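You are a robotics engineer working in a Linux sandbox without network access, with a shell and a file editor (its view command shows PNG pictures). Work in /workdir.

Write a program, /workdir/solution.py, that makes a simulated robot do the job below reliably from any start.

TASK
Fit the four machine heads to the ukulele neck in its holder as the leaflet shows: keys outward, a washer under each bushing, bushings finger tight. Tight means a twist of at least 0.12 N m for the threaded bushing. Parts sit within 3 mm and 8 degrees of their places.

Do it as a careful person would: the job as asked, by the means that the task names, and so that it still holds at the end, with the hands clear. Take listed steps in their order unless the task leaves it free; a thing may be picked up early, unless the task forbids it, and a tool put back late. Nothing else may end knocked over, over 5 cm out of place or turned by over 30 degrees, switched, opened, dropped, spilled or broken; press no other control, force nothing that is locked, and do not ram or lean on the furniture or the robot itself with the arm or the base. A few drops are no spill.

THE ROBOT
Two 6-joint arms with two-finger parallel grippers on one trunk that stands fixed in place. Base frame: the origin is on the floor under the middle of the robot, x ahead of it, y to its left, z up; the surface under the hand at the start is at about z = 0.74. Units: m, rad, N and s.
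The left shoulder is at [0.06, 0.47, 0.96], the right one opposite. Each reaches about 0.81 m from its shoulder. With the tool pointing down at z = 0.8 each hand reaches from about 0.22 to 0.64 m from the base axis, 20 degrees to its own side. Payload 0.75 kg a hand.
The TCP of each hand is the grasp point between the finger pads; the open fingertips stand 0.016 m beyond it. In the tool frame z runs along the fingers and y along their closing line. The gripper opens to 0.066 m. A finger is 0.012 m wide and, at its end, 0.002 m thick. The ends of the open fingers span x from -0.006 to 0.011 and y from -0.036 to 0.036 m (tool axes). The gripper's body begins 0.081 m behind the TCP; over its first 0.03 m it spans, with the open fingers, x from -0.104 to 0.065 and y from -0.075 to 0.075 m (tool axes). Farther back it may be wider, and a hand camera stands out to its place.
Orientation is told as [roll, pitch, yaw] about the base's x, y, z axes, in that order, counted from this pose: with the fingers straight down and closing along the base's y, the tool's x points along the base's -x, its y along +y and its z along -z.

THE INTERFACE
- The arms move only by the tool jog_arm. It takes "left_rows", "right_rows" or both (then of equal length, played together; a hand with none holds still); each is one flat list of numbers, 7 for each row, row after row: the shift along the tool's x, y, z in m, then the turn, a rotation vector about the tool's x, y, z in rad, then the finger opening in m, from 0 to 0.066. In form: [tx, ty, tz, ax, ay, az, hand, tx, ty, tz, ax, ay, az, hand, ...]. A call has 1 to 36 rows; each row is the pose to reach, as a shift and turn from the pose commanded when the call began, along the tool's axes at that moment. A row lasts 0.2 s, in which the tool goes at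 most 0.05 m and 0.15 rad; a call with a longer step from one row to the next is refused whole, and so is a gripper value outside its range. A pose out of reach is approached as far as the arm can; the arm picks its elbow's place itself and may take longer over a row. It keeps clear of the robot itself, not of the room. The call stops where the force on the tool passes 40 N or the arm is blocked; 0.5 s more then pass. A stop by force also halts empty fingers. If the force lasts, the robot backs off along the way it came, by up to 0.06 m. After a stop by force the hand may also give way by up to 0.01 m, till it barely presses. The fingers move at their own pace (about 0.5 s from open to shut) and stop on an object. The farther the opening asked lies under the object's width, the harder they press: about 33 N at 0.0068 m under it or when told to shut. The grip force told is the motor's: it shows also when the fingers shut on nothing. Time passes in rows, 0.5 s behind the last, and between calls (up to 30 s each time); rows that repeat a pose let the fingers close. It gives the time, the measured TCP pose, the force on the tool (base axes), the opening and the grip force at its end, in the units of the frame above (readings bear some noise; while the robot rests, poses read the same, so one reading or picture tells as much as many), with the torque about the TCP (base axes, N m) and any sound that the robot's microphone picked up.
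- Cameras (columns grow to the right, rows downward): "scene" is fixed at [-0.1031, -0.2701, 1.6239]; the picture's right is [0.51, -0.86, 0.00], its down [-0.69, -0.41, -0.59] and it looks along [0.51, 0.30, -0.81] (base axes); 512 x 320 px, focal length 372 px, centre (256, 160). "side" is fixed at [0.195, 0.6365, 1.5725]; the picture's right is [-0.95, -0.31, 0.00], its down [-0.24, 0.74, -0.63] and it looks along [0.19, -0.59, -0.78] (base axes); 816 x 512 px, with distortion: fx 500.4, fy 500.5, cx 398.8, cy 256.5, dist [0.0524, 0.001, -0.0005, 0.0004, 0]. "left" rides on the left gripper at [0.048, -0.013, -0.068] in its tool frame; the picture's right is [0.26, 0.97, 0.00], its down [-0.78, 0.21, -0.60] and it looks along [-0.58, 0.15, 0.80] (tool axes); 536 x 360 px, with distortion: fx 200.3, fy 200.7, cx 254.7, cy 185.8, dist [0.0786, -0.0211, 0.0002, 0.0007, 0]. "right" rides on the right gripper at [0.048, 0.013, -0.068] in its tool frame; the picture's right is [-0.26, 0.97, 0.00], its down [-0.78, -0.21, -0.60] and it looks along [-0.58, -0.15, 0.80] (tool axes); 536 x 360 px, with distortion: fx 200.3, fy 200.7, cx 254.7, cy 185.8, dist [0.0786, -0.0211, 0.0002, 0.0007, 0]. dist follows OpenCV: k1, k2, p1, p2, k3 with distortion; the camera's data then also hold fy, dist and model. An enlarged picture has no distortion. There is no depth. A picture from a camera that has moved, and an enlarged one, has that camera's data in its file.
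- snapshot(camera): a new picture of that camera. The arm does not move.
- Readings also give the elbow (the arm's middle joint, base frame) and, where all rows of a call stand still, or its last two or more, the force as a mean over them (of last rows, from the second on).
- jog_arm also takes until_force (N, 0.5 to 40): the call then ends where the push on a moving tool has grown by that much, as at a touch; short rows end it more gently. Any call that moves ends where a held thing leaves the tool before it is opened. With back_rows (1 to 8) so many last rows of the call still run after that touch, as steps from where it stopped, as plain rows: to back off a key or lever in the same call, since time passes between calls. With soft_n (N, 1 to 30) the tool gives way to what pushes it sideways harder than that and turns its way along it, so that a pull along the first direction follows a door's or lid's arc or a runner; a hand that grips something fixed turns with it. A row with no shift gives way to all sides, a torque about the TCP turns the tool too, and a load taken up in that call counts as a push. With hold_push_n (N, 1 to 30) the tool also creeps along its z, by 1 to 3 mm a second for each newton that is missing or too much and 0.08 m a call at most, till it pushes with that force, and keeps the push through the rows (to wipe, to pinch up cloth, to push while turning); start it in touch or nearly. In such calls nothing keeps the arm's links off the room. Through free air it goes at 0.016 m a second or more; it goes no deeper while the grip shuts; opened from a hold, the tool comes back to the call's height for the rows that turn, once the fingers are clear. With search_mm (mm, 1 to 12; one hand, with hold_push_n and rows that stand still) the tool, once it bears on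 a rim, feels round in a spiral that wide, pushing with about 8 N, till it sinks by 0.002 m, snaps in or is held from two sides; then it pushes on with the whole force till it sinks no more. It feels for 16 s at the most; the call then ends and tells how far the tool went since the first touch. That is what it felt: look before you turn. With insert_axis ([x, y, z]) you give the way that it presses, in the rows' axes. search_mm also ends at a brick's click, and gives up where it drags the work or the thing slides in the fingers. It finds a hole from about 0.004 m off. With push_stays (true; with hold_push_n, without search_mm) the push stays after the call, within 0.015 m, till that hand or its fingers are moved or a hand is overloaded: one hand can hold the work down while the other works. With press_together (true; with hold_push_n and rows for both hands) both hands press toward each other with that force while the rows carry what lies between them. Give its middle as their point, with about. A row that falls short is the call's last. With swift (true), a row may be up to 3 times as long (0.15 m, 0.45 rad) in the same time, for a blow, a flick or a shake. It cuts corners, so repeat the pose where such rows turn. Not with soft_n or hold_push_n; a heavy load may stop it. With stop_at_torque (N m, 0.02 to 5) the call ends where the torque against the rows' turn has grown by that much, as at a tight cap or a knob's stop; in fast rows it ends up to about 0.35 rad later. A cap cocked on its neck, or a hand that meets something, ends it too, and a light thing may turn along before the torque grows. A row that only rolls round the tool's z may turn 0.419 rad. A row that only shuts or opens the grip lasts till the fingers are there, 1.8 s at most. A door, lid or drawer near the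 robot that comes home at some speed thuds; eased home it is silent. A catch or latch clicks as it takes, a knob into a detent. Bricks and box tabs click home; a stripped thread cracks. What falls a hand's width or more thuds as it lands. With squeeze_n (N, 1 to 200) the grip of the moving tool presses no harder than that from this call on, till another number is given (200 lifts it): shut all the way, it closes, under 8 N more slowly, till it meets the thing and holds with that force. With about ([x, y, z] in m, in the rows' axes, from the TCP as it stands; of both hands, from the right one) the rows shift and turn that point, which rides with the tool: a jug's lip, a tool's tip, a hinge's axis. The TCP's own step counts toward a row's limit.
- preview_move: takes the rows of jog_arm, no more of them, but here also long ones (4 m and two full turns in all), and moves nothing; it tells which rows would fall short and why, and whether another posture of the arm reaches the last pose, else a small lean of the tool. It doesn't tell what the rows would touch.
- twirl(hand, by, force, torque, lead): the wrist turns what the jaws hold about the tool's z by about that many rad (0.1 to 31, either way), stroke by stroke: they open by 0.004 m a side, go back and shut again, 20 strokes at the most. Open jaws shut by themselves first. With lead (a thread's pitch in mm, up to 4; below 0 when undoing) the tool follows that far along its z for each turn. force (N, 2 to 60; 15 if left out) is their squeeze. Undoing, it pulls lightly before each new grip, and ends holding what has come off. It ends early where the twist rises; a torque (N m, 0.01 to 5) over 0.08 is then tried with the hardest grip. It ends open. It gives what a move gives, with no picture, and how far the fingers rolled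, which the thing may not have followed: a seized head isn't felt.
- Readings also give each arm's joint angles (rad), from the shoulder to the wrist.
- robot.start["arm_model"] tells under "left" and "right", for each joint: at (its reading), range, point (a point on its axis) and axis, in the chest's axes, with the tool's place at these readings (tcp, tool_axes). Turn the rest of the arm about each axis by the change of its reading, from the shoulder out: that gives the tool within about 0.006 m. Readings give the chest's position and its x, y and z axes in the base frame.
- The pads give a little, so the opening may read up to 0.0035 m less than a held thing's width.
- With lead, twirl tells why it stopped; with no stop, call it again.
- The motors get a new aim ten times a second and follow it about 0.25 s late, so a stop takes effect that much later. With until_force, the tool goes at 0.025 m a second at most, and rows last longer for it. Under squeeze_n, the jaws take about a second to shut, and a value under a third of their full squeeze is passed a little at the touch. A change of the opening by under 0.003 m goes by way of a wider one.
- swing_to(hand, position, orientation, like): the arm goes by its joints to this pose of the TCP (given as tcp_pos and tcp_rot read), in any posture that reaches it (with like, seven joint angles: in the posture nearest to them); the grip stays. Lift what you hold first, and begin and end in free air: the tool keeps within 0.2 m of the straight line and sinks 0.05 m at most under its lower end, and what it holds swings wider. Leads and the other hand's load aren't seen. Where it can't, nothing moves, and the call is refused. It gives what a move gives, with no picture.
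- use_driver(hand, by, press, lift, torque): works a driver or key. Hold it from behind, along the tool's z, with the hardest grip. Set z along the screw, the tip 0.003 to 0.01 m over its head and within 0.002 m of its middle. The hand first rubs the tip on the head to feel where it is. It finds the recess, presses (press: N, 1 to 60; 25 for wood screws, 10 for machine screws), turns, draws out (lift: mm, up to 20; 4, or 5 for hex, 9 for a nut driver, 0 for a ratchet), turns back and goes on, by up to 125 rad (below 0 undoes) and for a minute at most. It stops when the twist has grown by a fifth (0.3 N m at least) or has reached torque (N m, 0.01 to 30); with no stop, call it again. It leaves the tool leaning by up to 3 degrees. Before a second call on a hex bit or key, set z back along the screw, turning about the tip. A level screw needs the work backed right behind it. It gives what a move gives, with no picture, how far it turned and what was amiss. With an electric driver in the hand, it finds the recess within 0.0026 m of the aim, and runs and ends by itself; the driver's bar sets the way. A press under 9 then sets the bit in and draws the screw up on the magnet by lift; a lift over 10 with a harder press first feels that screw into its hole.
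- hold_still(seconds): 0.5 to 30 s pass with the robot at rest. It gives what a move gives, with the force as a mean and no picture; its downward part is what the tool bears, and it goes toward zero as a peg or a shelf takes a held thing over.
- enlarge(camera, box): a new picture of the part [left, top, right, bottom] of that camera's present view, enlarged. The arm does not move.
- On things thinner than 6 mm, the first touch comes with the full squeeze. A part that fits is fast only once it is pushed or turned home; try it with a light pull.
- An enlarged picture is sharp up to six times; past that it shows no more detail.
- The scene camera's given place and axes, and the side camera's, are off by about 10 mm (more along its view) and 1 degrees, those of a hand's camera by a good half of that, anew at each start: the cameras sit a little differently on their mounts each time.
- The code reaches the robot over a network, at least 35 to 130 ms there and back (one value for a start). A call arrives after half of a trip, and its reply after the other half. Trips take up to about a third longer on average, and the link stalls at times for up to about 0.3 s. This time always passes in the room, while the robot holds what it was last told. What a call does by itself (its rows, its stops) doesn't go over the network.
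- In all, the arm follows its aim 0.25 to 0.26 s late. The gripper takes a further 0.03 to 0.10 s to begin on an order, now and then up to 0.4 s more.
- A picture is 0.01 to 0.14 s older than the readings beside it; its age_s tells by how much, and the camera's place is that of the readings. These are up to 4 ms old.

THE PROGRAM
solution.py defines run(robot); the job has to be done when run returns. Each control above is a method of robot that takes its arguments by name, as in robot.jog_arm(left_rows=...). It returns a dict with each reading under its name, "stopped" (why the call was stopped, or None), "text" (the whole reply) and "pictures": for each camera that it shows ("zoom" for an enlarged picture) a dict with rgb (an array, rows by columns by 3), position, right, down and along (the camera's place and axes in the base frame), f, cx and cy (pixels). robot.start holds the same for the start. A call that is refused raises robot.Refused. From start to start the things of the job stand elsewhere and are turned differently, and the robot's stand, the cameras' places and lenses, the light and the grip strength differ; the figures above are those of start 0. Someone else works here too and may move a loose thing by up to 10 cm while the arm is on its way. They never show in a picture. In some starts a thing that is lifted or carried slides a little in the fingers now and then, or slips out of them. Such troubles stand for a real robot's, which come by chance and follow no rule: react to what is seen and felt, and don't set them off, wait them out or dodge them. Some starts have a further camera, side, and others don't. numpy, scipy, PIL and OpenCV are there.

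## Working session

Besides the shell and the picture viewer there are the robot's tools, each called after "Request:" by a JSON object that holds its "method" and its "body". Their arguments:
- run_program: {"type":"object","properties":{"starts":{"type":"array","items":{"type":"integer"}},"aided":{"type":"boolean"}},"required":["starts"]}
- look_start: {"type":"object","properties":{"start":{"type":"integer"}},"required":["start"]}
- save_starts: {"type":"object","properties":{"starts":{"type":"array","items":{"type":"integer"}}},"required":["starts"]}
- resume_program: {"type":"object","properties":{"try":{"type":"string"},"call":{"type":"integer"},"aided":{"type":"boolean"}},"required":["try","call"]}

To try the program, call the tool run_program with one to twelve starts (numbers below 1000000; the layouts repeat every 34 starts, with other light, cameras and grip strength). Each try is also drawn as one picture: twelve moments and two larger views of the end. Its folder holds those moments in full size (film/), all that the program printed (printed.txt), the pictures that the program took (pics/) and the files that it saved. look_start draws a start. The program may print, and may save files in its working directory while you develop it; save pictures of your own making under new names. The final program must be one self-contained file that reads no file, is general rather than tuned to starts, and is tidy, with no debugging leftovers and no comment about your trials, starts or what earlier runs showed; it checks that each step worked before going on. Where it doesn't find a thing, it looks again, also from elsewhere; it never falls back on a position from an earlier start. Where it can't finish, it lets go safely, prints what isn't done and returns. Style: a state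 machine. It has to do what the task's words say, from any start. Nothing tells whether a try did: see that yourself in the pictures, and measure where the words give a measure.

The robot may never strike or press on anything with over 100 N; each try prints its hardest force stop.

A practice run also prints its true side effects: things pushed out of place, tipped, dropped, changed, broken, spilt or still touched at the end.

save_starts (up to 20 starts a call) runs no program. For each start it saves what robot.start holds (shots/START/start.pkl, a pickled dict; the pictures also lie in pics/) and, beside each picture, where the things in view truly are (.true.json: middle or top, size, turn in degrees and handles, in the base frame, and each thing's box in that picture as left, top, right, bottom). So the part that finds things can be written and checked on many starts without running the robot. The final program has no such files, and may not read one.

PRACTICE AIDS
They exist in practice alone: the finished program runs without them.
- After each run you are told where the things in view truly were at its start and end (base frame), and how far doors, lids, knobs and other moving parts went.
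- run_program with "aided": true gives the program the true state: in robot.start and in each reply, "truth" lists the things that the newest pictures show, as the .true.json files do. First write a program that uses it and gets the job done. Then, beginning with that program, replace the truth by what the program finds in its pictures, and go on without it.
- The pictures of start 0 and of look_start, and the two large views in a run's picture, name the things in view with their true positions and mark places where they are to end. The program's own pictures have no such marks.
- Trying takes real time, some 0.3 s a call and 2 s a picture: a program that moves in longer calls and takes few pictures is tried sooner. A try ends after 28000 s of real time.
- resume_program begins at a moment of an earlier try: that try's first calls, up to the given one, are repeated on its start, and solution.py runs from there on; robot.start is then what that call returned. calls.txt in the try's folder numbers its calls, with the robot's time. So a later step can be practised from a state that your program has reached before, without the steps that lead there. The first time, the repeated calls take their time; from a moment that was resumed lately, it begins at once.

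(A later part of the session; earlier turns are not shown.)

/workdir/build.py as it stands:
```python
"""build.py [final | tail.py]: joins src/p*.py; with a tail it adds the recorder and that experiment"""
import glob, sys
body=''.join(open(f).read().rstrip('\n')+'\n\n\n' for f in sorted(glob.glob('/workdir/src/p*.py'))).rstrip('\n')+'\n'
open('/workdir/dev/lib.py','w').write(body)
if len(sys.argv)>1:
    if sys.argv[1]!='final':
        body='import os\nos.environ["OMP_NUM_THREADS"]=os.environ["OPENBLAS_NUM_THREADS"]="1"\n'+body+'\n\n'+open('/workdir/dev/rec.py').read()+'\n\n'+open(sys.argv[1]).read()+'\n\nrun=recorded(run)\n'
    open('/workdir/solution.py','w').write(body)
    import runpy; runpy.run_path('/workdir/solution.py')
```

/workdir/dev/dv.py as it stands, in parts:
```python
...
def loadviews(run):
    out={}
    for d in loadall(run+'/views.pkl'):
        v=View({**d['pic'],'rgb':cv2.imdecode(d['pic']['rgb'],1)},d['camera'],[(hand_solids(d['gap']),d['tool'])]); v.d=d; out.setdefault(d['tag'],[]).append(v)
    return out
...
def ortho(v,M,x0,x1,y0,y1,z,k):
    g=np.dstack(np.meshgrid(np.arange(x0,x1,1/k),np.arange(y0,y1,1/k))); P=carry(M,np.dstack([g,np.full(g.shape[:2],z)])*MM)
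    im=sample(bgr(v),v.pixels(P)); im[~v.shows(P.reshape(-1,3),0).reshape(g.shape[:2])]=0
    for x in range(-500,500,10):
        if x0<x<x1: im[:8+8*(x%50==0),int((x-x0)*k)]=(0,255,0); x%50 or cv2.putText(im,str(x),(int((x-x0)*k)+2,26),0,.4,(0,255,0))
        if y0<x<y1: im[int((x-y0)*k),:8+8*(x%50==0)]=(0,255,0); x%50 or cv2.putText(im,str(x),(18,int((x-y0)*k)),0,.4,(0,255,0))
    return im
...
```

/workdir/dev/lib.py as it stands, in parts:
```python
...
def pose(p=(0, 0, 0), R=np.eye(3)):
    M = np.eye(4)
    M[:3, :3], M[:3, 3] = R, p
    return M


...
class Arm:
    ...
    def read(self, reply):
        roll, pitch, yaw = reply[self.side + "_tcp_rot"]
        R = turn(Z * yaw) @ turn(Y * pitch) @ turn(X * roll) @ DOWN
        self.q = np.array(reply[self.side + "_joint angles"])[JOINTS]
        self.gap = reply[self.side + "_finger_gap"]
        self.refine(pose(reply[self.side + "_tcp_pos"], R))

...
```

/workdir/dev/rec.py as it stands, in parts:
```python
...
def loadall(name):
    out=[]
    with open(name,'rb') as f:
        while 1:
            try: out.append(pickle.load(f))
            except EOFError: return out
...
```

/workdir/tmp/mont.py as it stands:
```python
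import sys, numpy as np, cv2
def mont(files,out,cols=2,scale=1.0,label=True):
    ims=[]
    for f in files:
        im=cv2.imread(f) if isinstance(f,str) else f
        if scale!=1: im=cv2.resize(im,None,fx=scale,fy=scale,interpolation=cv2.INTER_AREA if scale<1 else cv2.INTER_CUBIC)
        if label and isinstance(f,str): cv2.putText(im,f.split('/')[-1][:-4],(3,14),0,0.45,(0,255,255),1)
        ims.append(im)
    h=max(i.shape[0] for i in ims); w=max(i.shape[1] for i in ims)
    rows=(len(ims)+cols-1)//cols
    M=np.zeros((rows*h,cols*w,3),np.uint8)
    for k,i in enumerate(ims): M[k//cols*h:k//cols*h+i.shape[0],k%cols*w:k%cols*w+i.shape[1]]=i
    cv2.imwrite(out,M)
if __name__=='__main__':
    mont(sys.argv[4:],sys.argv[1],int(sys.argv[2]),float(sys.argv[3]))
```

```bash
cd /workdir; cut -c1-520 $(ls -d runs/* | tail -1)/log.txt
```

```text
[10] hold [0.1 -0.1 0.1] [0.2 -0.1 0.0] [0.1 -0.1 0.1] [0.1 -0.1 0.0] [0.7 -0.2 -0.1] [0.1 -0.1 0.0] [0.1 -0.1 0.0] [0.0 0.0 0.0]
[18] zero [0.1 -0.1 0.0] [0.1 0.0 0.0] [0.0 -0.1 -0.1] [0.1 0.0 0.0] [0.0 0.0 0.0] [-0.1 -0.3 0.4] [0.0 0.0 -0.1] [0.1 0.0 0.0]
[34] tiny y [0.0 0.0 0.0] [0.0 0.0 -0.1] [0.1 -0.1 0.0] [0.0 0.0 0.0] [0.2 0.2 -0.1] [0.1 0.2 -0.2] [0.3 0.3 0.0] [0.6 0.2 -0.2] [0.1 0.0 0.0] [0.0 0.0 0.0] [0.0 0.0 0.0] [0.0 0.0 -0.1] [0.0 0.0 0.0] [0.1 -0.1 0.0] [0.0 0.0 0.0] [0.0 -0.1 0.0]
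[54] tiny x [0.0 0.0 -0.1] [-0.5 0.5 -0.9] [-0.1 0.0 -0.2] [-0.5 0.3 -0.9] [-0.6 0.6 -1.3] [-0.6 1.0 -1.6] [-0.6 0.5 -1.3] [0.0 0.0 -0.1] [-0.1 0.0 0.0] [-0.7 0.7 -1.6] [0.0 0.0 0.0] [0.0 0.0 0.1] [0.0 -0.1 0.2] [0.1 -0.1 0.2] [0.2 -0.2 0.4] [0.1 -0.1 0.2] [0.7 -0.9 2.0] [0.7 -0.6 1.5] [0.1 -0.1 0.1] [0.2 -0.6 0.9]
[62] same mean [-0.1 -2.3 6.2] sd [0.3 0.5 0.6] q [1.4 -7.0 -7.2 5.3 5.3 -1.3] [0.4 1.6 2.0 1.7 1.7 3.5]
[70] long hold mean [-0.0 -1.6 5.4] sd [0.3 0.6 0.7] q [0.7 -6.1 -6.7 4.5 6.4 -0.3] [1.0 2.3 2.5 1.9 1.7 2.8]
[78] slow mean [-0.0 -2.3 5.5] sd [0.5 0.7 0.9] q [2.3 -6.2 -6.0 0.9 2.8 0.7] [0.7 0.7 2.0 1.9 2.1 2.8]
[86] decay mean [-0.4 -0.1 -0.1] sd [0.4 0.3 1.6] q [0.3 1.7 -3.6 1.6 5.5 -1.9] [0.7 3.1 2.9 2.9 3.1 3.9]
[86] up [0.0 -29.6 -34.3 1.6 63.8 -2.6]
[94] vertical mean [0.6 -1.1 5.1] sd [0.5 0.5 1.1] q [-2.0 -4.3 -9.5 9.1 10.0 -10.3] [0.6 0.6 2.8 0.4 1.1 0.7]
[102] vertical uf mean [1.3 -1.0 5.6] sd [0.1 0.2 0.5] q [-2.9 -3.6 -12.4 9.4 12.1 -11.3] [0.1 1.3 1.6 0.5 1.2 0.3]
[107] hold long [-0.6 0.3 -1.5] [0.1 0.2 -0.8] [-0.5 0.0 -0.7] [-0.1 0.3 -0.6] [0.0 0.1 -0.5]
[107] end; real 152 cpu 1
```

```bash
cd /workdir; cat > tmp/t8.py <<'E'
exec(open('/workdir/dev/dv.py').read())
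ims=[]
for s in (3,15):
  V=loadviews(f'runs/009_start{s}'); O=loadall(f'runs/009_start{s}/other.pkl')
  for v,T in list(zip(V['hand'],O))[:2]:
    v.blockers=[]; R=np.array([[1,0,0],[0,0,1],[0,-1,0]]).T if not len(ims)%2 else np.array([[0,1,0],[0,0,1],[1,0,0]]).T
    im=ortho(v,T@pose((0,0,0),R),-120,110,-250,30,0,1.9); ims.append(((im/255)**0.45*255).astype(np.uint8))
mont(ims,'tmp/m.png',4,1)
V=loadviews('runs/009_start3')
o=[ortho(V['platform'][0],pose((0,0,0.74)),0,350,-100,350,z,1.2) for z in (0,100)]+[ortho(V['platform'][1],pose((0,0,0.74)),0,350,-100,350,z,1.2) for z in (0,100)]
mont([cv2.imread('tmp/m.png'),((np.hstack(o)/255)**0.5*255).astype(np.uint8)],'tmp/m.png',1,0.9)
E
python3 tmp/t8.py
```

```text
(no output)
```

View /workdir/tmp/m.png

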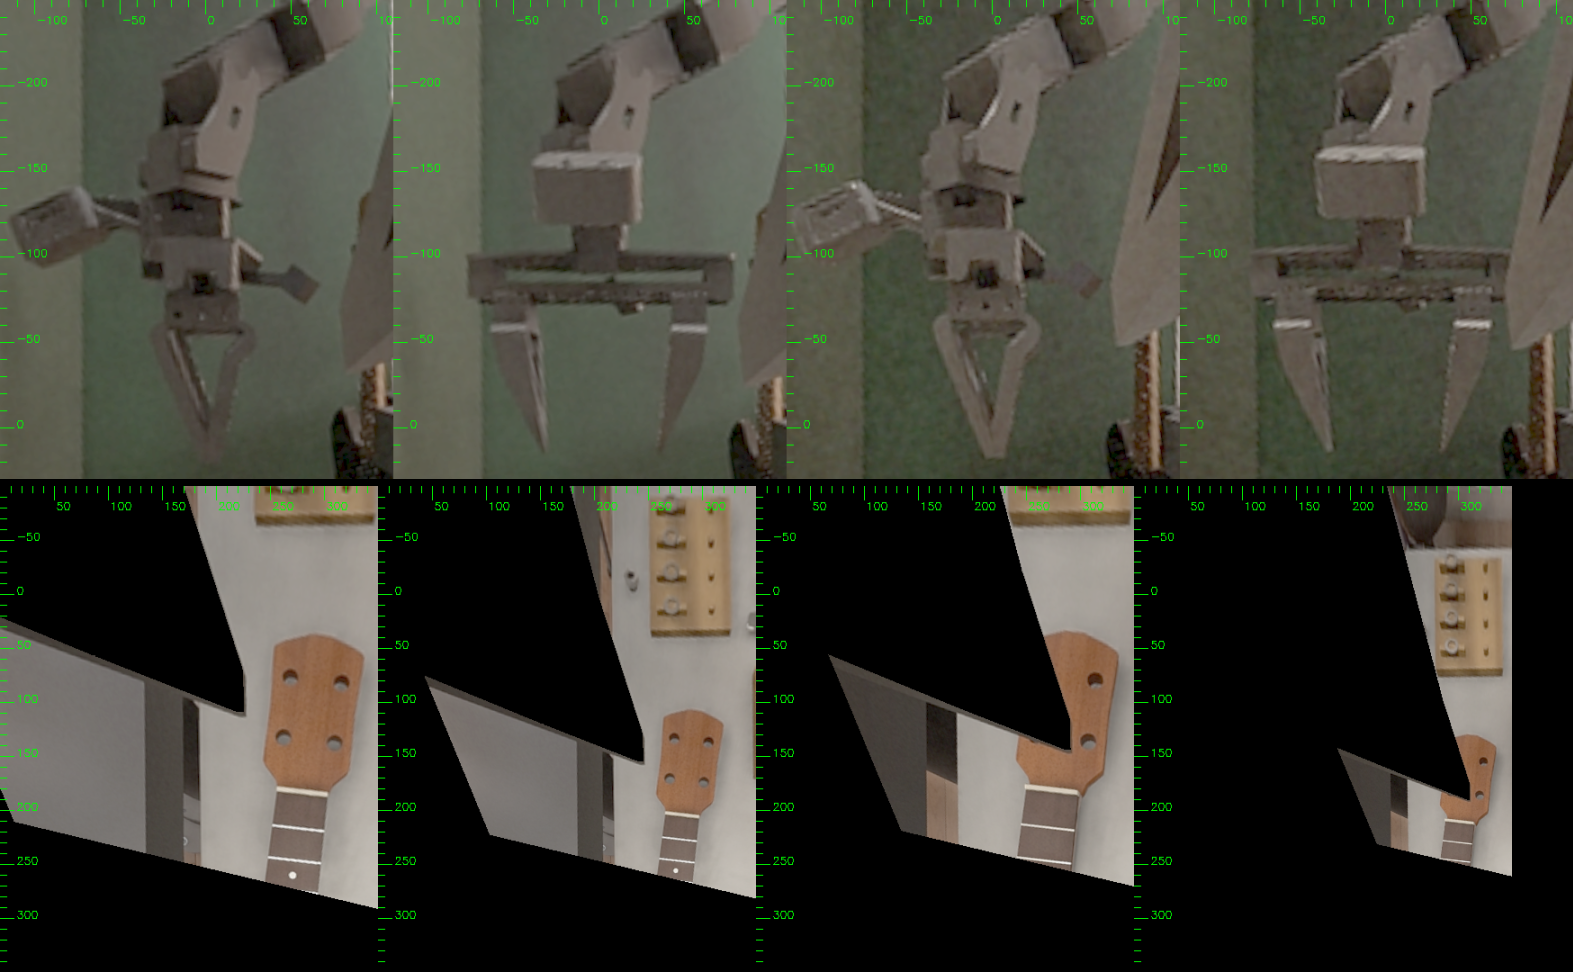

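```bash
cd /workdir && ls -la . src dev && wc -l src/*.py dev/*.py && cat build.py && cat src/p1_geometry.py src/p2_shapes.py
```

```text
.:
total 84
drwxr-xr-x  9 agent agent  4096 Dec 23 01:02 .
drwxr-xr-x 22 root  root   4096 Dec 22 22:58 ..
-rw-r--r--  1 agent agent   640 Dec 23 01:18 build.py
drwxr-xr-x  3 agent agent  4096 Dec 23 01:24 dev
drwxr-xr-x  2 agent agent  4096 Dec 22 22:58 pics
drwxr-xr-x 19 agent agent  4096 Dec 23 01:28 runs
drwxr-xr-x 22 agent agent  4096 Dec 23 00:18 shots
-rw-r--r--  1 agent agent 43522 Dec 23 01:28 solution.py
drwxr-xr-x  2 agent agent  4096 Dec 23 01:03 src
drwxr-xr-x  3 agent agent  4096 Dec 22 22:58 start0
drwxr-xr-x  2 agent agent  4096 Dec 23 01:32 tmp

dev:
total 100
drwxr-xr-x 3 agent agent  4096 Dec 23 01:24 .
drwxr-xr-x 9 agent agent  4096 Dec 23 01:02 ..
drwxr-xr-x 2 agent agent  4096 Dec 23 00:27 __pycache__
-rw-r--r-- 1 agent agent  4356 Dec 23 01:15 dv.py
-rw-r--r-- 1 agent agent  1845 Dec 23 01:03 e1.py
-rw-r--r-- 1 agent agent  4224 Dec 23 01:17 e2.py
-rw-r--r-- 1 agent agent  1659 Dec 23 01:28 e3.py
-rw-r--r-- 1 agent agent  3487 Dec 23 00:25 ex.py
-rw-r--r-- 1 agent agent  4274 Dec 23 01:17 exlib.py
-rw-r--r-- 1 agent agent 39530 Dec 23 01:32 lib.py
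-rw-r--r-- 1 agent agent  2230 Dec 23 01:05 rec.py
-rw-r--r-- 1 agent agent  7368 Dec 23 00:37 v0.py

src:
total 56
drwxr-xr-x 2 agent agent  4096 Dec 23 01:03 .
drwxr-xr-x 9 agent agent  4096 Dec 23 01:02 ..
-rw-r--r-- 1 agent agent  2252 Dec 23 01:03 p1_geometry.py
-rw-r--r-- 1 agent agent  5477 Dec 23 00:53 p2_shapes.py
-rw-r--r-- 1 agent agent  3608 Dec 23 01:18 p2b_things.py
-rw-r--r-- 1 agent agent  9891 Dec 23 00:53 p3_vision.py
-rw-r--r-- 1 agent agent 11954 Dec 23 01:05 p4_arm.py
-rw-r--r-- 1 agent agent  6344 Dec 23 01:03 p5_bench.py
    92 src/p1_geometry.py
   113 src/p2_shapes.py
    66 src/p2b_things.py
   186 src/p3_vision.py
   250 src/p4_arm.py
   128 src/p5_bench.py
    59 dev/dv.py
    25 dev/e1.py
    46 dev/e2.py
    27 dev/e3.py
    66 dev/ex.py
    63 dev/exlib.py
   839 dev/lib.py
    53 dev/rec.py
   112 dev/v0.py
  2125 total
"""build.py [final | tail.py]: joins src/p*.py; with a tail it adds the recorder and that experiment"""
import glob, sys
body=''.join(open(f).read().rstrip('\n')+'\n\n\n' for f in sorted(glob.glob('/workdir/src/p*.py'))).rstrip('\n')+'\n'
open('/workdir/dev/lib.py','w').write(body)
if len(sys.argv)>1:
    if sys.argv[1]!='final':
        body='import os\nos.environ["OMP_NUM_THREADS"]=os.environ["OPENBLAS_NUM_THREADS"]="1"\n'+body+'\n\n'+open('/workdir/dev/rec.py').read()+'\n\n'+open(sys.argv[1]).read()+'\n\nrun=recorded(run)\n'
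    open('/workdir/solution.py','w').write(body)
    import runpy; runpy.run_path('/workdir/solution.py')
"""Fits four machine heads, the neck, four washers and four bushings together in the holder."""
import functools
import itertools

import cv2
import numpy as np

# ---------------------------------------------------------------------------------------------
# Geometry. A pose is a 4 x 4 matrix; lengths are in metres and angles in radians.
# ---------------------------------------------------------------------------------------------

MM, DEG = 1e-3, np.pi / 180
X, Y, Z = np.eye(3)


def unit(v):
    v = np.asarray(v, float)
    return v / (np.linalg.norm(v, axis=-1, keepdims=True) + 1e-12)


def norm(v):
    return np.linalg.norm(v, axis=-1)


def wrap(angle, period=2 * np.pi):
    return (angle + period / 2) % period - period / 2


def turn(vector):
    """The rotation matrix of a rotation vector."""
    return cv2.Rodrigues(np.array(vector, float))[0]


def turn_vector(R):
    """The rotation vector of a rotation matrix."""
    w = np.array([R[2, 1] - R[1, 2], R[0, 2] - R[2, 0], R[1, 0] - R[0, 1]]) / 2
    sine, cosine = np.sqrt(w @ w), (np.trace(R) - 1) / 2
    if cosine < -0.99:
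        return cv2.Rodrigues(np.ascontiguousarray(R))[0].ravel()
    return w * (np.arctan2(sine, cosine) / sine if sine > 1e-9 else 1.0)


def swing(a, b):
    """The shortest rotation that takes direction a to direction b."""
    axis = np.cross(a, b)
    return turn(unit(axis) * np.arctan2(norm(axis), np.dot(a, b)))


def pose(p=(0, 0, 0), R=np.eye(3)):
    M = np.eye(4)
    M[:3, :3], M[:3, 3] = R, p
    return M


def level(p, yaw):
    return pose(p, turn(Z * yaw))


def inverse(M):
    return pose(-M[:3, :3].T @ M[:3, 3], M[:3, :3].T)


def carry(M, points):
    return np.asarray(points) @ M[:3, :3].T + M[:3, 3]


def nudge(x):
    """The pose of six numbers: a shift and a rotation vector."""
    return pose(x[:3], turn(x[3:]))


def six(M):
    return np.concatenate([M[:3, 3], turn_vector(M[:3, :3])])


def shifted(M, by):
    return pose(M[:3, 3] + by, M[:3, :3])


def turned(M, R, about):
    return pose(about + R @ (M[:3, 3] - about), R @ M[:3, :3])


def heading(v):
    return np.arctan2(v[1], v[0])


def lean(M):
    """The angle between a pose's z axis and the vertical."""
    return np.arccos(np.clip(M[2, 2], -1, 1))


# ---------------------------------------------------------------------------------------------
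# Shapes: sets of edges that can be looked for in a picture. Outlines are given in millimetres.
# ---------------------------------------------------------------------------------------------


def ring(radius, middle=(0, 0), corners=24):
    angles = np.arange(corners) * 2 * np.pi / corners
    return np.c_[np.cos(angles), np.sin(angles)] * radius * (1 + (4 / corners ** 2) * (corners > 6)) + middle


def box(x0, x1, y0, y1):
    return np.array([(x0, y0), (x1, y0), (x1, y1), (x0, y1)], float)


def oblong(a, b, middle=(0, 0), radius=0.0):
    corners = box(radius - a, a - radius, radius - b, b - radius) + middle
    if not radius:
        return corners
    return np.vstack([corner + radius * np.c_[np.cos(t), np.sin(t)] for k, corner in enumerate(corners)
                      for t in [(np.linspace(0, 1, 5) + k + 2) * np.pi / 2]])


def mirrored(half):
    """The outline of a thing that is the same on both sides of its x axis."""
    half = np.array(half, float)
    return np.vstack([half * [1, -1], half[::-1][half[::-1, 1] > 0]])


def at(outline, z):
    return np.c_[outline, np.broadcast_to(z, len(outline))] * MM


def drawn(points, closed=True):
    """Edges that are seen from anywhere above: start, end, both faces' normals and smoothness."""
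    edges = np.c_[points, np.roll(points, -1, 0), np.tile([0, 0, 1, 0, 0, 1, 0], (len(points), 1))]
    return edges if closed else edges[:-1]


class Solid:
    """A convex body between two outlines, with holes through it and the rims that show."""

    def __init__(self, lower, upper, holes=(), rims=("lower", "upper")):
        self.lower, self.upper, self.holes, self.rims = lower, upper, holes, rims
        self.corners = np.vstack([lower, upper])
        self.sides = unit(np.cross(np.roll(lower, -1, 0) - lower, upper - lower) * 1e6)
        spokes = upper - upper.mean(0)
        self.top = unit(np.cross(spokes, np.roll(spokes, -1, 0)).sum(0) * 1e6)
        self.normals = np.vstack([self.sides, self.top, -self.top])
        self.offsets = (self.normals @ self.corners.T).max(1)

    def edges(self, hollow=False):
        sides, one = -self.sides if hollow else self.sides, np.ones((len(self.lower), 1))
        edges = [np.c_[rim, np.roll(rim, -1, 0), sides, one * face, 0 * one]
                 for name, rim, face in (("lower", self.lower, -self.top), ("upper", self.upper, self.top))
                 if name in self.rims]
        if not hollow:
            before = np.roll(sides, 1, 0)
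            edges.append(np.c_[self.lower, self.upper, sides, before, (sides * before).sum(1) > 0.85])
        return np.vstack(edges + [hole.edges(True) for hole in self.holes])

    def span(self, points, eye):
        along = (eye - points) @ self.normals.T
        share = (self.offsets - points @ self.normals.T) / np.where(abs(along) < 1e-12, 1e-12, along)
        return np.where(along < 0, share, -9).max(1), np.where(along >= 0, share, 9).min(1)

    def hides(self, points, eye):
        enter, leave = self.span(points, eye)
        enter = np.maximum(enter, 0)
        hidden = (enter + 1e-3 < leave) & (enter < 1)
        for hole in self.holes:
            first, last = hole.span(points, eye)
            hidden &= (first > enter + 1e-3) | (last < leave - 1e-3)
        return hidden


def prism(outline, z0, z1, holes=(), rims=("lower", "upper"), top=None):
    return Solid(at(outline, z0), at(outline if top is None else top, z1), holes, rims)


class Shape:
    """Points along the edges of some solids, and along further lines, some millimetres apart."""

    def __init__(self, solids, lines=(), step=1.5):
        self.solids, self.cache = solids, {}
        edges = np.vstack([solid.edges() for solid in solids] + list(lines))
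        runs = edges[:, 3:6] - edges[:, :3]
        counts = np.maximum(1, np.round(norm(runs) / (step * MM))).astype(int)
        index = np.repeat(np.arange(len(edges)), counts)
        self.index, self.share = index, np.concatenate([(np.arange(n) + 0.5) / n for n in counts])
        self.points = edges[index, :3] + runs[index] * self.share[:, None]
        self.tangents, self.lengths = unit(runs[index]), (norm(runs) / counts)[index]
        self.faces, self.smooth = edges[index, 6:12].reshape(-1, 2, 3), edges[index, 12] > 0
        self.corners = np.vstack([edges[:, :3], edges[:, 3:6]])
        self.middle = (self.corners.min(0) + self.corners.max(0)) / 2
        self.size = norm(self.corners - self.middle).max()

    def seen(self, eye):
        """The indices of the points that show from a place in the shape's frame."""
        facing = np.einsum("nij,nj->ni", self.faces, eye - self.points) > 0
        index = np.flatnonzero(np.where(self.smooth, facing.sum(1) == 1, facing.any(1)))
        lifted = self.points[index] + 0.15 * MM * unit(self.faces[index].sum(1))
        return index[~np.any([solid.hides(lifted, eye) for solid in self.solids], 0)]

    def sketch(self, eye, count=110):
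        """Some of the seen points, spread evenly; near places share one answer."""
        key = tuple(np.round(unit(eye - self.middle) * 8))
        if key not in self.cache:
            index = self.seen(self.middle + unit(key) * norm(eye - self.middle))
            total = np.cumsum(self.lengths[index])
            self.cache[key] = index[np.searchsorted(total, (np.arange(count) + 0.5) / count * total[-1])]
        return self.cache[key]
```

```bash
cd /workdir && cat src/p2b_things.py src/p3_vision.py
```

```text
# Each thing's origin lies on its underside; the holder's and the neck's amid the four posts.
POSTS = np.array([(27, 23), (27, -23), (-27, 23), (-27, -23)], float)
RIDGES = np.array([(x, -25) for x in (-67.5, -22.5, 22.5, 67.5)])
PLATE, NEST, BODY, POST, HEADSTOCK, WASHER_TOP, BARREL, HEX = 18.0, 24.0, 16.0, 50.0, 14.0, 1.6, 7.0, 13.5
UPPER = ("upper",)


def holder_shape():
    pockets = [prism(oblong(15.36, 12.38, post), PLATE, NEST) for post in POSTS]
    return Shape([prism(oblong(52, 40.5), PLATE, NEST, pockets), prism(box(-70.3, 74.5, -79.5, 79.5), 0, PLATE, rims=UPPER)],
                 [drawn(at(ring(11.8, post * [1, 60.25 / 23]), PLATE)) for post in POSTS]
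                 + [drawn(at([(-72, y), (-130, y)], PLATE), False) for y in (-45, 45)], step=2.5)


def tail_shape():
    cheeks = [prism(box(-375, -335, *edges), PLATE, 44, rims=UPPER) for edges in ((-39.5, -32), (32, 39.5))]
    return Shape([prism(box(-385, -70.3, -45, 45), 0, PLATE, rims=UPPER),
                  prism(box(-375, -335, -32, 32), PLATE, PLATE + BODY, rims=UPPER), *cheeks], step=3)


def head_shape():
    """The key points along x."""
    stem = [at(ring(2.1, (0, 10.3), 12), x)[:, [2, 0, 1]] for x in (11.7, 26.6)]
    key = mirrored([(26.6, 3.7), (36.1, 11.5), (43.3, 9.8), (45.3, 6.4)])
    return Shape([prism(oblong(11.7, 14.7, radius=4.4), 0, BODY), prism(ring(5.7), BODY, 23.5, rims=UPPER),
                  prism(ring(4.95), 23.5, 40, rims=()), prism(ring(4.95), 46.5, 48, rims=()),
                  prism(ring(4.95), 48, POST, top=ring(3.8), rims=UPPER), Solid(*stem, rims=()),
                  prism(key, 8.7, 12.8)], step=1.2)


def neck_shape():
    outline = mirrored([(-71, 23), (-63.8, 25.8), (-49.7, 38.7), (0, 37.8), (46, 40.3), (55.2, 39), (68.1, 6)])
    frets = -78 - 520 * (1 - 2 ** (-np.arange(1, 15) / 12))
    return Shape([prism(outline, 0, HEADSTOCK, [prism(ring(7.05, post), 0, HEADSTOCK) for post in POSTS], UPPER),
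                  prism(mirrored([(-377.5, 26.4), (-78, 22)]), 0, 24.9, rims=UPPER),
                  prism(box(-78, -74, -22, 22), 21, 27.6, rims=UPPER)],
                 [drawn(at([(x + side, -21), (x + side, 21)], 25.6), False) for x in frets for side in (-0.9, 0.9)],
                 step=2.5)


def board_shape():
    return Shape([prism(oblong(90, 55), 0, 10, rims=UPPER)]
                 + [prism(oblong(3.75, 20, ridge), 10, 18, rims=UPPER) for ridge in RIDGES]
                 + [prism(ring(4, (x, 28), 16), 10, 18, rims=UPPER) for x, _ in RIDGES], step=3)


def bushing_shape():
    """The hexagon's corners lie on x, so its flats face y."""
    return Shape([prism(ring(9.82, corners=6), BARREL, HEX, [prism(ring(5.2), BARREL, HEX, rims=UPPER)]),
                  prism(ring(5.75), 0, BARREL, [prism(ring(5.2), 0, BARREL, rims=("lower",))])], step=0.8)


HOLDER, TAIL, HEAD, NECK, BOARD, BUSHING = (holder_shape(), tail_shape(), head_shape(), neck_shape(), board_shape(),
                                            bushing_shape())
WASHER = Shape([prism(ring(10.5, corners=40), 0, WASHER_TOP, [prism(ring(6.47, corners=40), 0, WASHER_TOP)])])


def hand_solids(gap):
    """The gripper's body, and each finger's tip and root, in the tool frame."""
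    solids = [prism(box(-104, 65, -75, 75), -111, -81)]
    for side in (-1, 1):
        def section(x0, x1, y0, y1, z):
            return at(box(x0, x1, *sorted(side * (gap / MM / 2 + np.array([y0, y1])))), z)
        knuckle = section(-12.2, 14.7, 2.9, 15.6, -15)
        solids += [Solid(knuckle, section(-1.4, 8.5, 0, 1.7, 16)), Solid(section(-35, 28, 3, 42, -81), knuckle)]
    return solids
# ---------------------------------------------------------------------------------------------
# Vision
# ---------------------------------------------------------------------------------------------


def camera_pose(picture):
    u, _, v = np.linalg.svd(np.array([picture["right"], picture["down"], picture["along"]]).T)
    return pose(picture["position"], u @ v)


def sample(image, pixels):
    pixels = pixels.astype(np.float32)
    return cv2.remap(image, pixels[..., 0], pixels[..., 1], cv2.INTER_LINEAR, borderMode=cv2.BORDER_REPLICATE)


def slopes(image):
    return [cv2.Sobel(image, -1, *order, scale=1 / 8) for order in ((1, 0), (0, 1))]


class View:
    """An undistorted picture with its camera's pose and the things that stand in its way."""

    def __init__(self, picture, camera, blockers=()):
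        self.rgb, self.f, self.camera = picture["rgb"], picture["f"], camera
        self.centre = np.array([picture["cx"], picture["cy"]]) - 0.5
        self.size = np.array(self.rgb.shape[1::-1])
        self.blockers, self.cache = list(blockers), {}

    def image(self, blur):
        return cv2.GaussianBlur(np.log(self.rgb.astype(np.float32) + 12), (0, 0), blur)

    def gradient(self, blur):
        """The slopes of the log colours, scaled to a step's height, and the level of their noise."""
        if blur not in self.cache:
            field = np.dstack(slopes(self.image(blur))) * np.float32(2.5 * np.hypot(blur, 0.7))
            self.cache = {blur: (field, np.quantile(norm(field[::5, ::5]), 0.35))}
        return self.cache[blur]

    def hidden(self, points):
        hidden = np.zeros(len(points), bool)
        for solids, M in self.blockers:
            local, eye = carry(inverse(M), points), carry(inverse(M), self.camera[:3, 3])
            for solid in solids:
                hidden |= solid.hides(local, eye)
        return hidden

    def pixels(self, points):
        P = carry(inverse(self.camera), points)
        return self.f * P[..., :2] / np.maximum(P[..., 2:], 1e-4) + self.centre

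    def shows(self, points, border=4):
        pixels = self.pixels(points)
        return ((pixels > border) & (pixels < self.size - border)).all(-1) & ~self.hidden(points)

    def edges(self, shape, M, reach):
        """For each seen point of a shape: its Jacobian, the way to the nearest edge, a weight."""
        index = shape.seen(carry(inverse(M), self.camera[:3, 3]))
        index = index[self.shows(carry(M, shape.points[index]))]
        if len(index) < 4:
            return np.zeros((0, 6)), np.zeros(0), np.zeros(0), np.zeros(0)
        points = carry(M, shape.points[index])
        pixels = self.pixels(points)
        along = unit(self.pixels(points + 1e-4 * shape.tangents[index] @ M[:3, :3].T) - pixels)
        across = along[:, ::-1] * [1, -1]
        scale = carry(inverse(self.camera), points)[:, 2] / self.f
        wide = max(reach / np.median(scale), 1.5)
        field, noise = self.gradient(1.0 if wide < 7 else 1.8)
        steps = np.linspace(-1, 1, 2 * int(min(2 * wide, 16)) + 3) * (wide + 0.5)
        line = pixels[:, None] + across[:, None] * steps[:, None]
        slope = sum(sample(field, line + along[:, None] * k) for k in (-2, 0, 2)).reshape(*line.shape, 3) / 3
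        strength = norm(np.einsum("nkdc,nd->nkc", slope, across))
        skew = norm(np.einsum("nkdc,nd->nkc", slope, along))
        floor = 0.012 + 1.2 * noise
        peaks = (strength > np.roll(strength, 1, 1)) & (strength >= np.roll(strength, -1, 1))
        merit = peaks * (skew < 0.45 * strength) * np.clip(strength / floor - 1, 0, None)
        merit = (merit / (merit + 2))[:, 1:-1]
        rows = np.arange(len(index))
        best = (merit * np.exp(-(steps[1:-1] / wide) ** 2)).argmax(1)
        a, b, c = (strength[rows, best + k] for k in range(3))
        offset = steps[best + 1] + (steps[1] - steps[0]) * np.clip((a - c) / np.minimum(a - 2 * b + c, -1e-9) / 2, -1, 1)
        normal = np.c_[across, -(across * (pixels - self.centre)).sum(1) / self.f] @ self.camera[:3, :3].T
        return (np.c_[normal, np.cross(points - M[:3, 3], normal)], offset * scale,
                np.minimum(3 * merit[rows, best], 1), shape.lengths[index])


class Fit:
    """A shape's pose, refined on the edges in some views.

    spread says how far the first guess may be off, along and about the given axes.
    """

    def __init__(self, views, shape, guess, spread, reaches, axes=np.eye(3)):
        both = np.kron(np.eye(2), axes)
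        prior = both @ np.diag(1 / np.square(spread)) @ both.T
        M = guess
        for reach in np.array(reaches) * MM:
            J, offset, found, length = map(np.concatenate, zip(*(view.edges(shape, M, reach) for view in views)))
            off = np.r_[M[:3, 3] - guess[:3, 3], turn_vector(M[:3, :3] @ guess[:3, :3].T)]
            step = np.zeros(6)
            for width in (0.8, 0.55, 0.4, 0.3):
                miss = (offset - J @ step) / (width * reach)
                weight = found * length / (1 + miss ** 2) ** 2 / (4 * MM * (0.3 * reach) ** 2)
                self.information = J.T * weight @ J
                step = np.linalg.solve(self.information + prior, J.T @ (weight * offset) - prior @ off)
            M = pose(M[:3, 3] + step[:3], turn(step[3:]) @ M[:3, :3])
        self.pose, self.length = M, length.sum()
        self.quality = (found * length * (abs(offset - J @ step) < 0.5 * reach)).sum() / (self.length + 1e-9)
        self.doubt = np.sqrt(np.diag(np.linalg.inv(self.information + prior)))


class Plan:
    """A view's edges, sorted by direction, on a level grid of squares at some height."""

    CELL = 20

    def __init__(self, view, low, high, z, grain):
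        self.view, self.low, self.z, self.grain = view, np.array(low), z, grain
        self.counts = np.ceil((np.array(high) - low) / grain).astype(int)
        self.pad = 90
        grid = np.dstack(np.meshgrid(*(np.arange(-self.pad, n + self.pad) for n in self.counts)))
        points = np.dstack([grid * grain + low, np.full(grid.shape[:2], z)])
        coarse = points[2::4, 2::4]
        self.open = view.shows(coarse.reshape(-1, 3), 1).reshape(coarse.shape[:2]).astype(np.uint8)
        self.open = cv2.resize(self.open, None, fx=4, fy=4, interpolation=cv2.INTER_NEAREST)
        self.open = cv2.erode(np.pad(self.open, (0, 4))[:grid.shape[0], :grid.shape[1]], np.ones((5, 5)))
        if not self.open.any():
            return
        fine = view.f * grain / np.median(norm(points[self.open > 0] - view.camera[:3, 3]))
        image = cv2.GaussianBlur(sample(view.image(max(0.5, 0.45 * fine)), view.pixels(points)), (0, 0), 0.6)
        gx, gy = slopes(image)
        angle = np.arctan2(2 * (gx * gy).sum(2), (gx * gx - gy * gy).sum(2)) / 2
        strength, step = np.sqrt((gx * gx + gy * gy).sum(2)), np.dstack([np.cos(angle), np.sin(angle)])
        ahead, behind = (sample(strength, grid + self.pad + step * k) for k in (1, -1))
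        sharp = strength - np.minimum(*(sample(strength, grid + self.pad + step * k) for k in (2.5, -2.5)))
        floor = 0.004 + np.quantile(strength[self.open > 0], 0.35)
        edge = (strength >= np.maximum(ahead, behind)) * self.open * np.clip(sharp / floor / 2.5 - 0.3, 0, 1)
        maps = []
        for k in range(8):
            near = np.clip(1.7 - abs(wrap(angle - k * np.pi / 8, np.pi)) / (np.pi / 12), 0, 1)
            maps.append(cv2.GaussianBlur(cv2.dilate((edge * near).astype(np.float32), np.ones((3, 3))), (0, 0), 0.8))
        maps = np.array(maps)
        self.maps = np.round(100 * (maps - 0.7 * maps.mean(0) - 0.3 * np.roll(maps, 4, 0))).astype(np.int8)
        self.busy = cv2.blur(edge.astype(np.float32), (21, 21))

    def cast(self, points):
        """The squares in which the camera sees these points."""
        eye = self.view.camera[:3, 3]
        flat = eye[:2] + (points[..., :2] - eye[:2]) * (eye[2] - self.z) / np.maximum(eye[2] - points[..., 2:], 0.01)
        return (flat - self.low) / self.grain + self.pad

    def scan(self, shape, rests, least):
        """Each cell's best match, as (score, pose); rests are the poses to try round the origin."""
        matches = []
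        if not self.open.any():
            return matches
        windows = np.lib.stride_tricks.sliding_window_view(self.maps, (2 * self.CELL,) * 2, (1, 2))
        limit = np.array(windows.shape[2:0:-1]) - 1
        for cell in itertools.product(*(range(0, n, 2 * self.CELL) for n in self.counts)):
            x, y = np.array(cell) + self.pad
            region = np.s_[y:y + 2 * self.CELL, x:x + 2 * self.CELL]
            if (self.busy[region] * self.open[region]).max() < 0.025:
                continue
            middle = np.r_[(np.array(cell) + self.CELL) * self.grain + self.low, 0]
            best = least, None
            for rest in rests:
                M = shifted(rest, middle)
                index = shape.sketch((self.view.camera[:3, 3] - M[:3, 3]) @ M[:3, :3])
                points = carry(M, shape.points[index])
                squares = self.cast(points)
                along = self.cast(points + 1e-4 * shape.tangents[index] @ M[:3, :3].T) - squares
                bins = np.round(np.arctan2(along[:, 1], along[:, 0]) * 8 / np.pi + 4).astype(int) % 8
                corner = np.clip(np.round(squares).astype(int) - self.CELL, 0, limit)
                scores = windows[bins, corner[:, 1], corner[:, 0]].sum(0, dtype=np.int16)
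                row, column = divmod(scores.argmax(), 2 * self.CELL)
                score = scores[row, column] / 65 / len(index)
                if score > best[0]:
                    best = score, shifted(M, np.array([column - self.CELL, row - self.CELL, 0]) * self.grain)
            if best[1] is not None:
                matches.append(best)
        return sorted(matches, key=lambda match: -match[0])


def spun(rest, yaws):
    return [level((0, 0, 0), yaw) @ rest for yaw in yaws]
```

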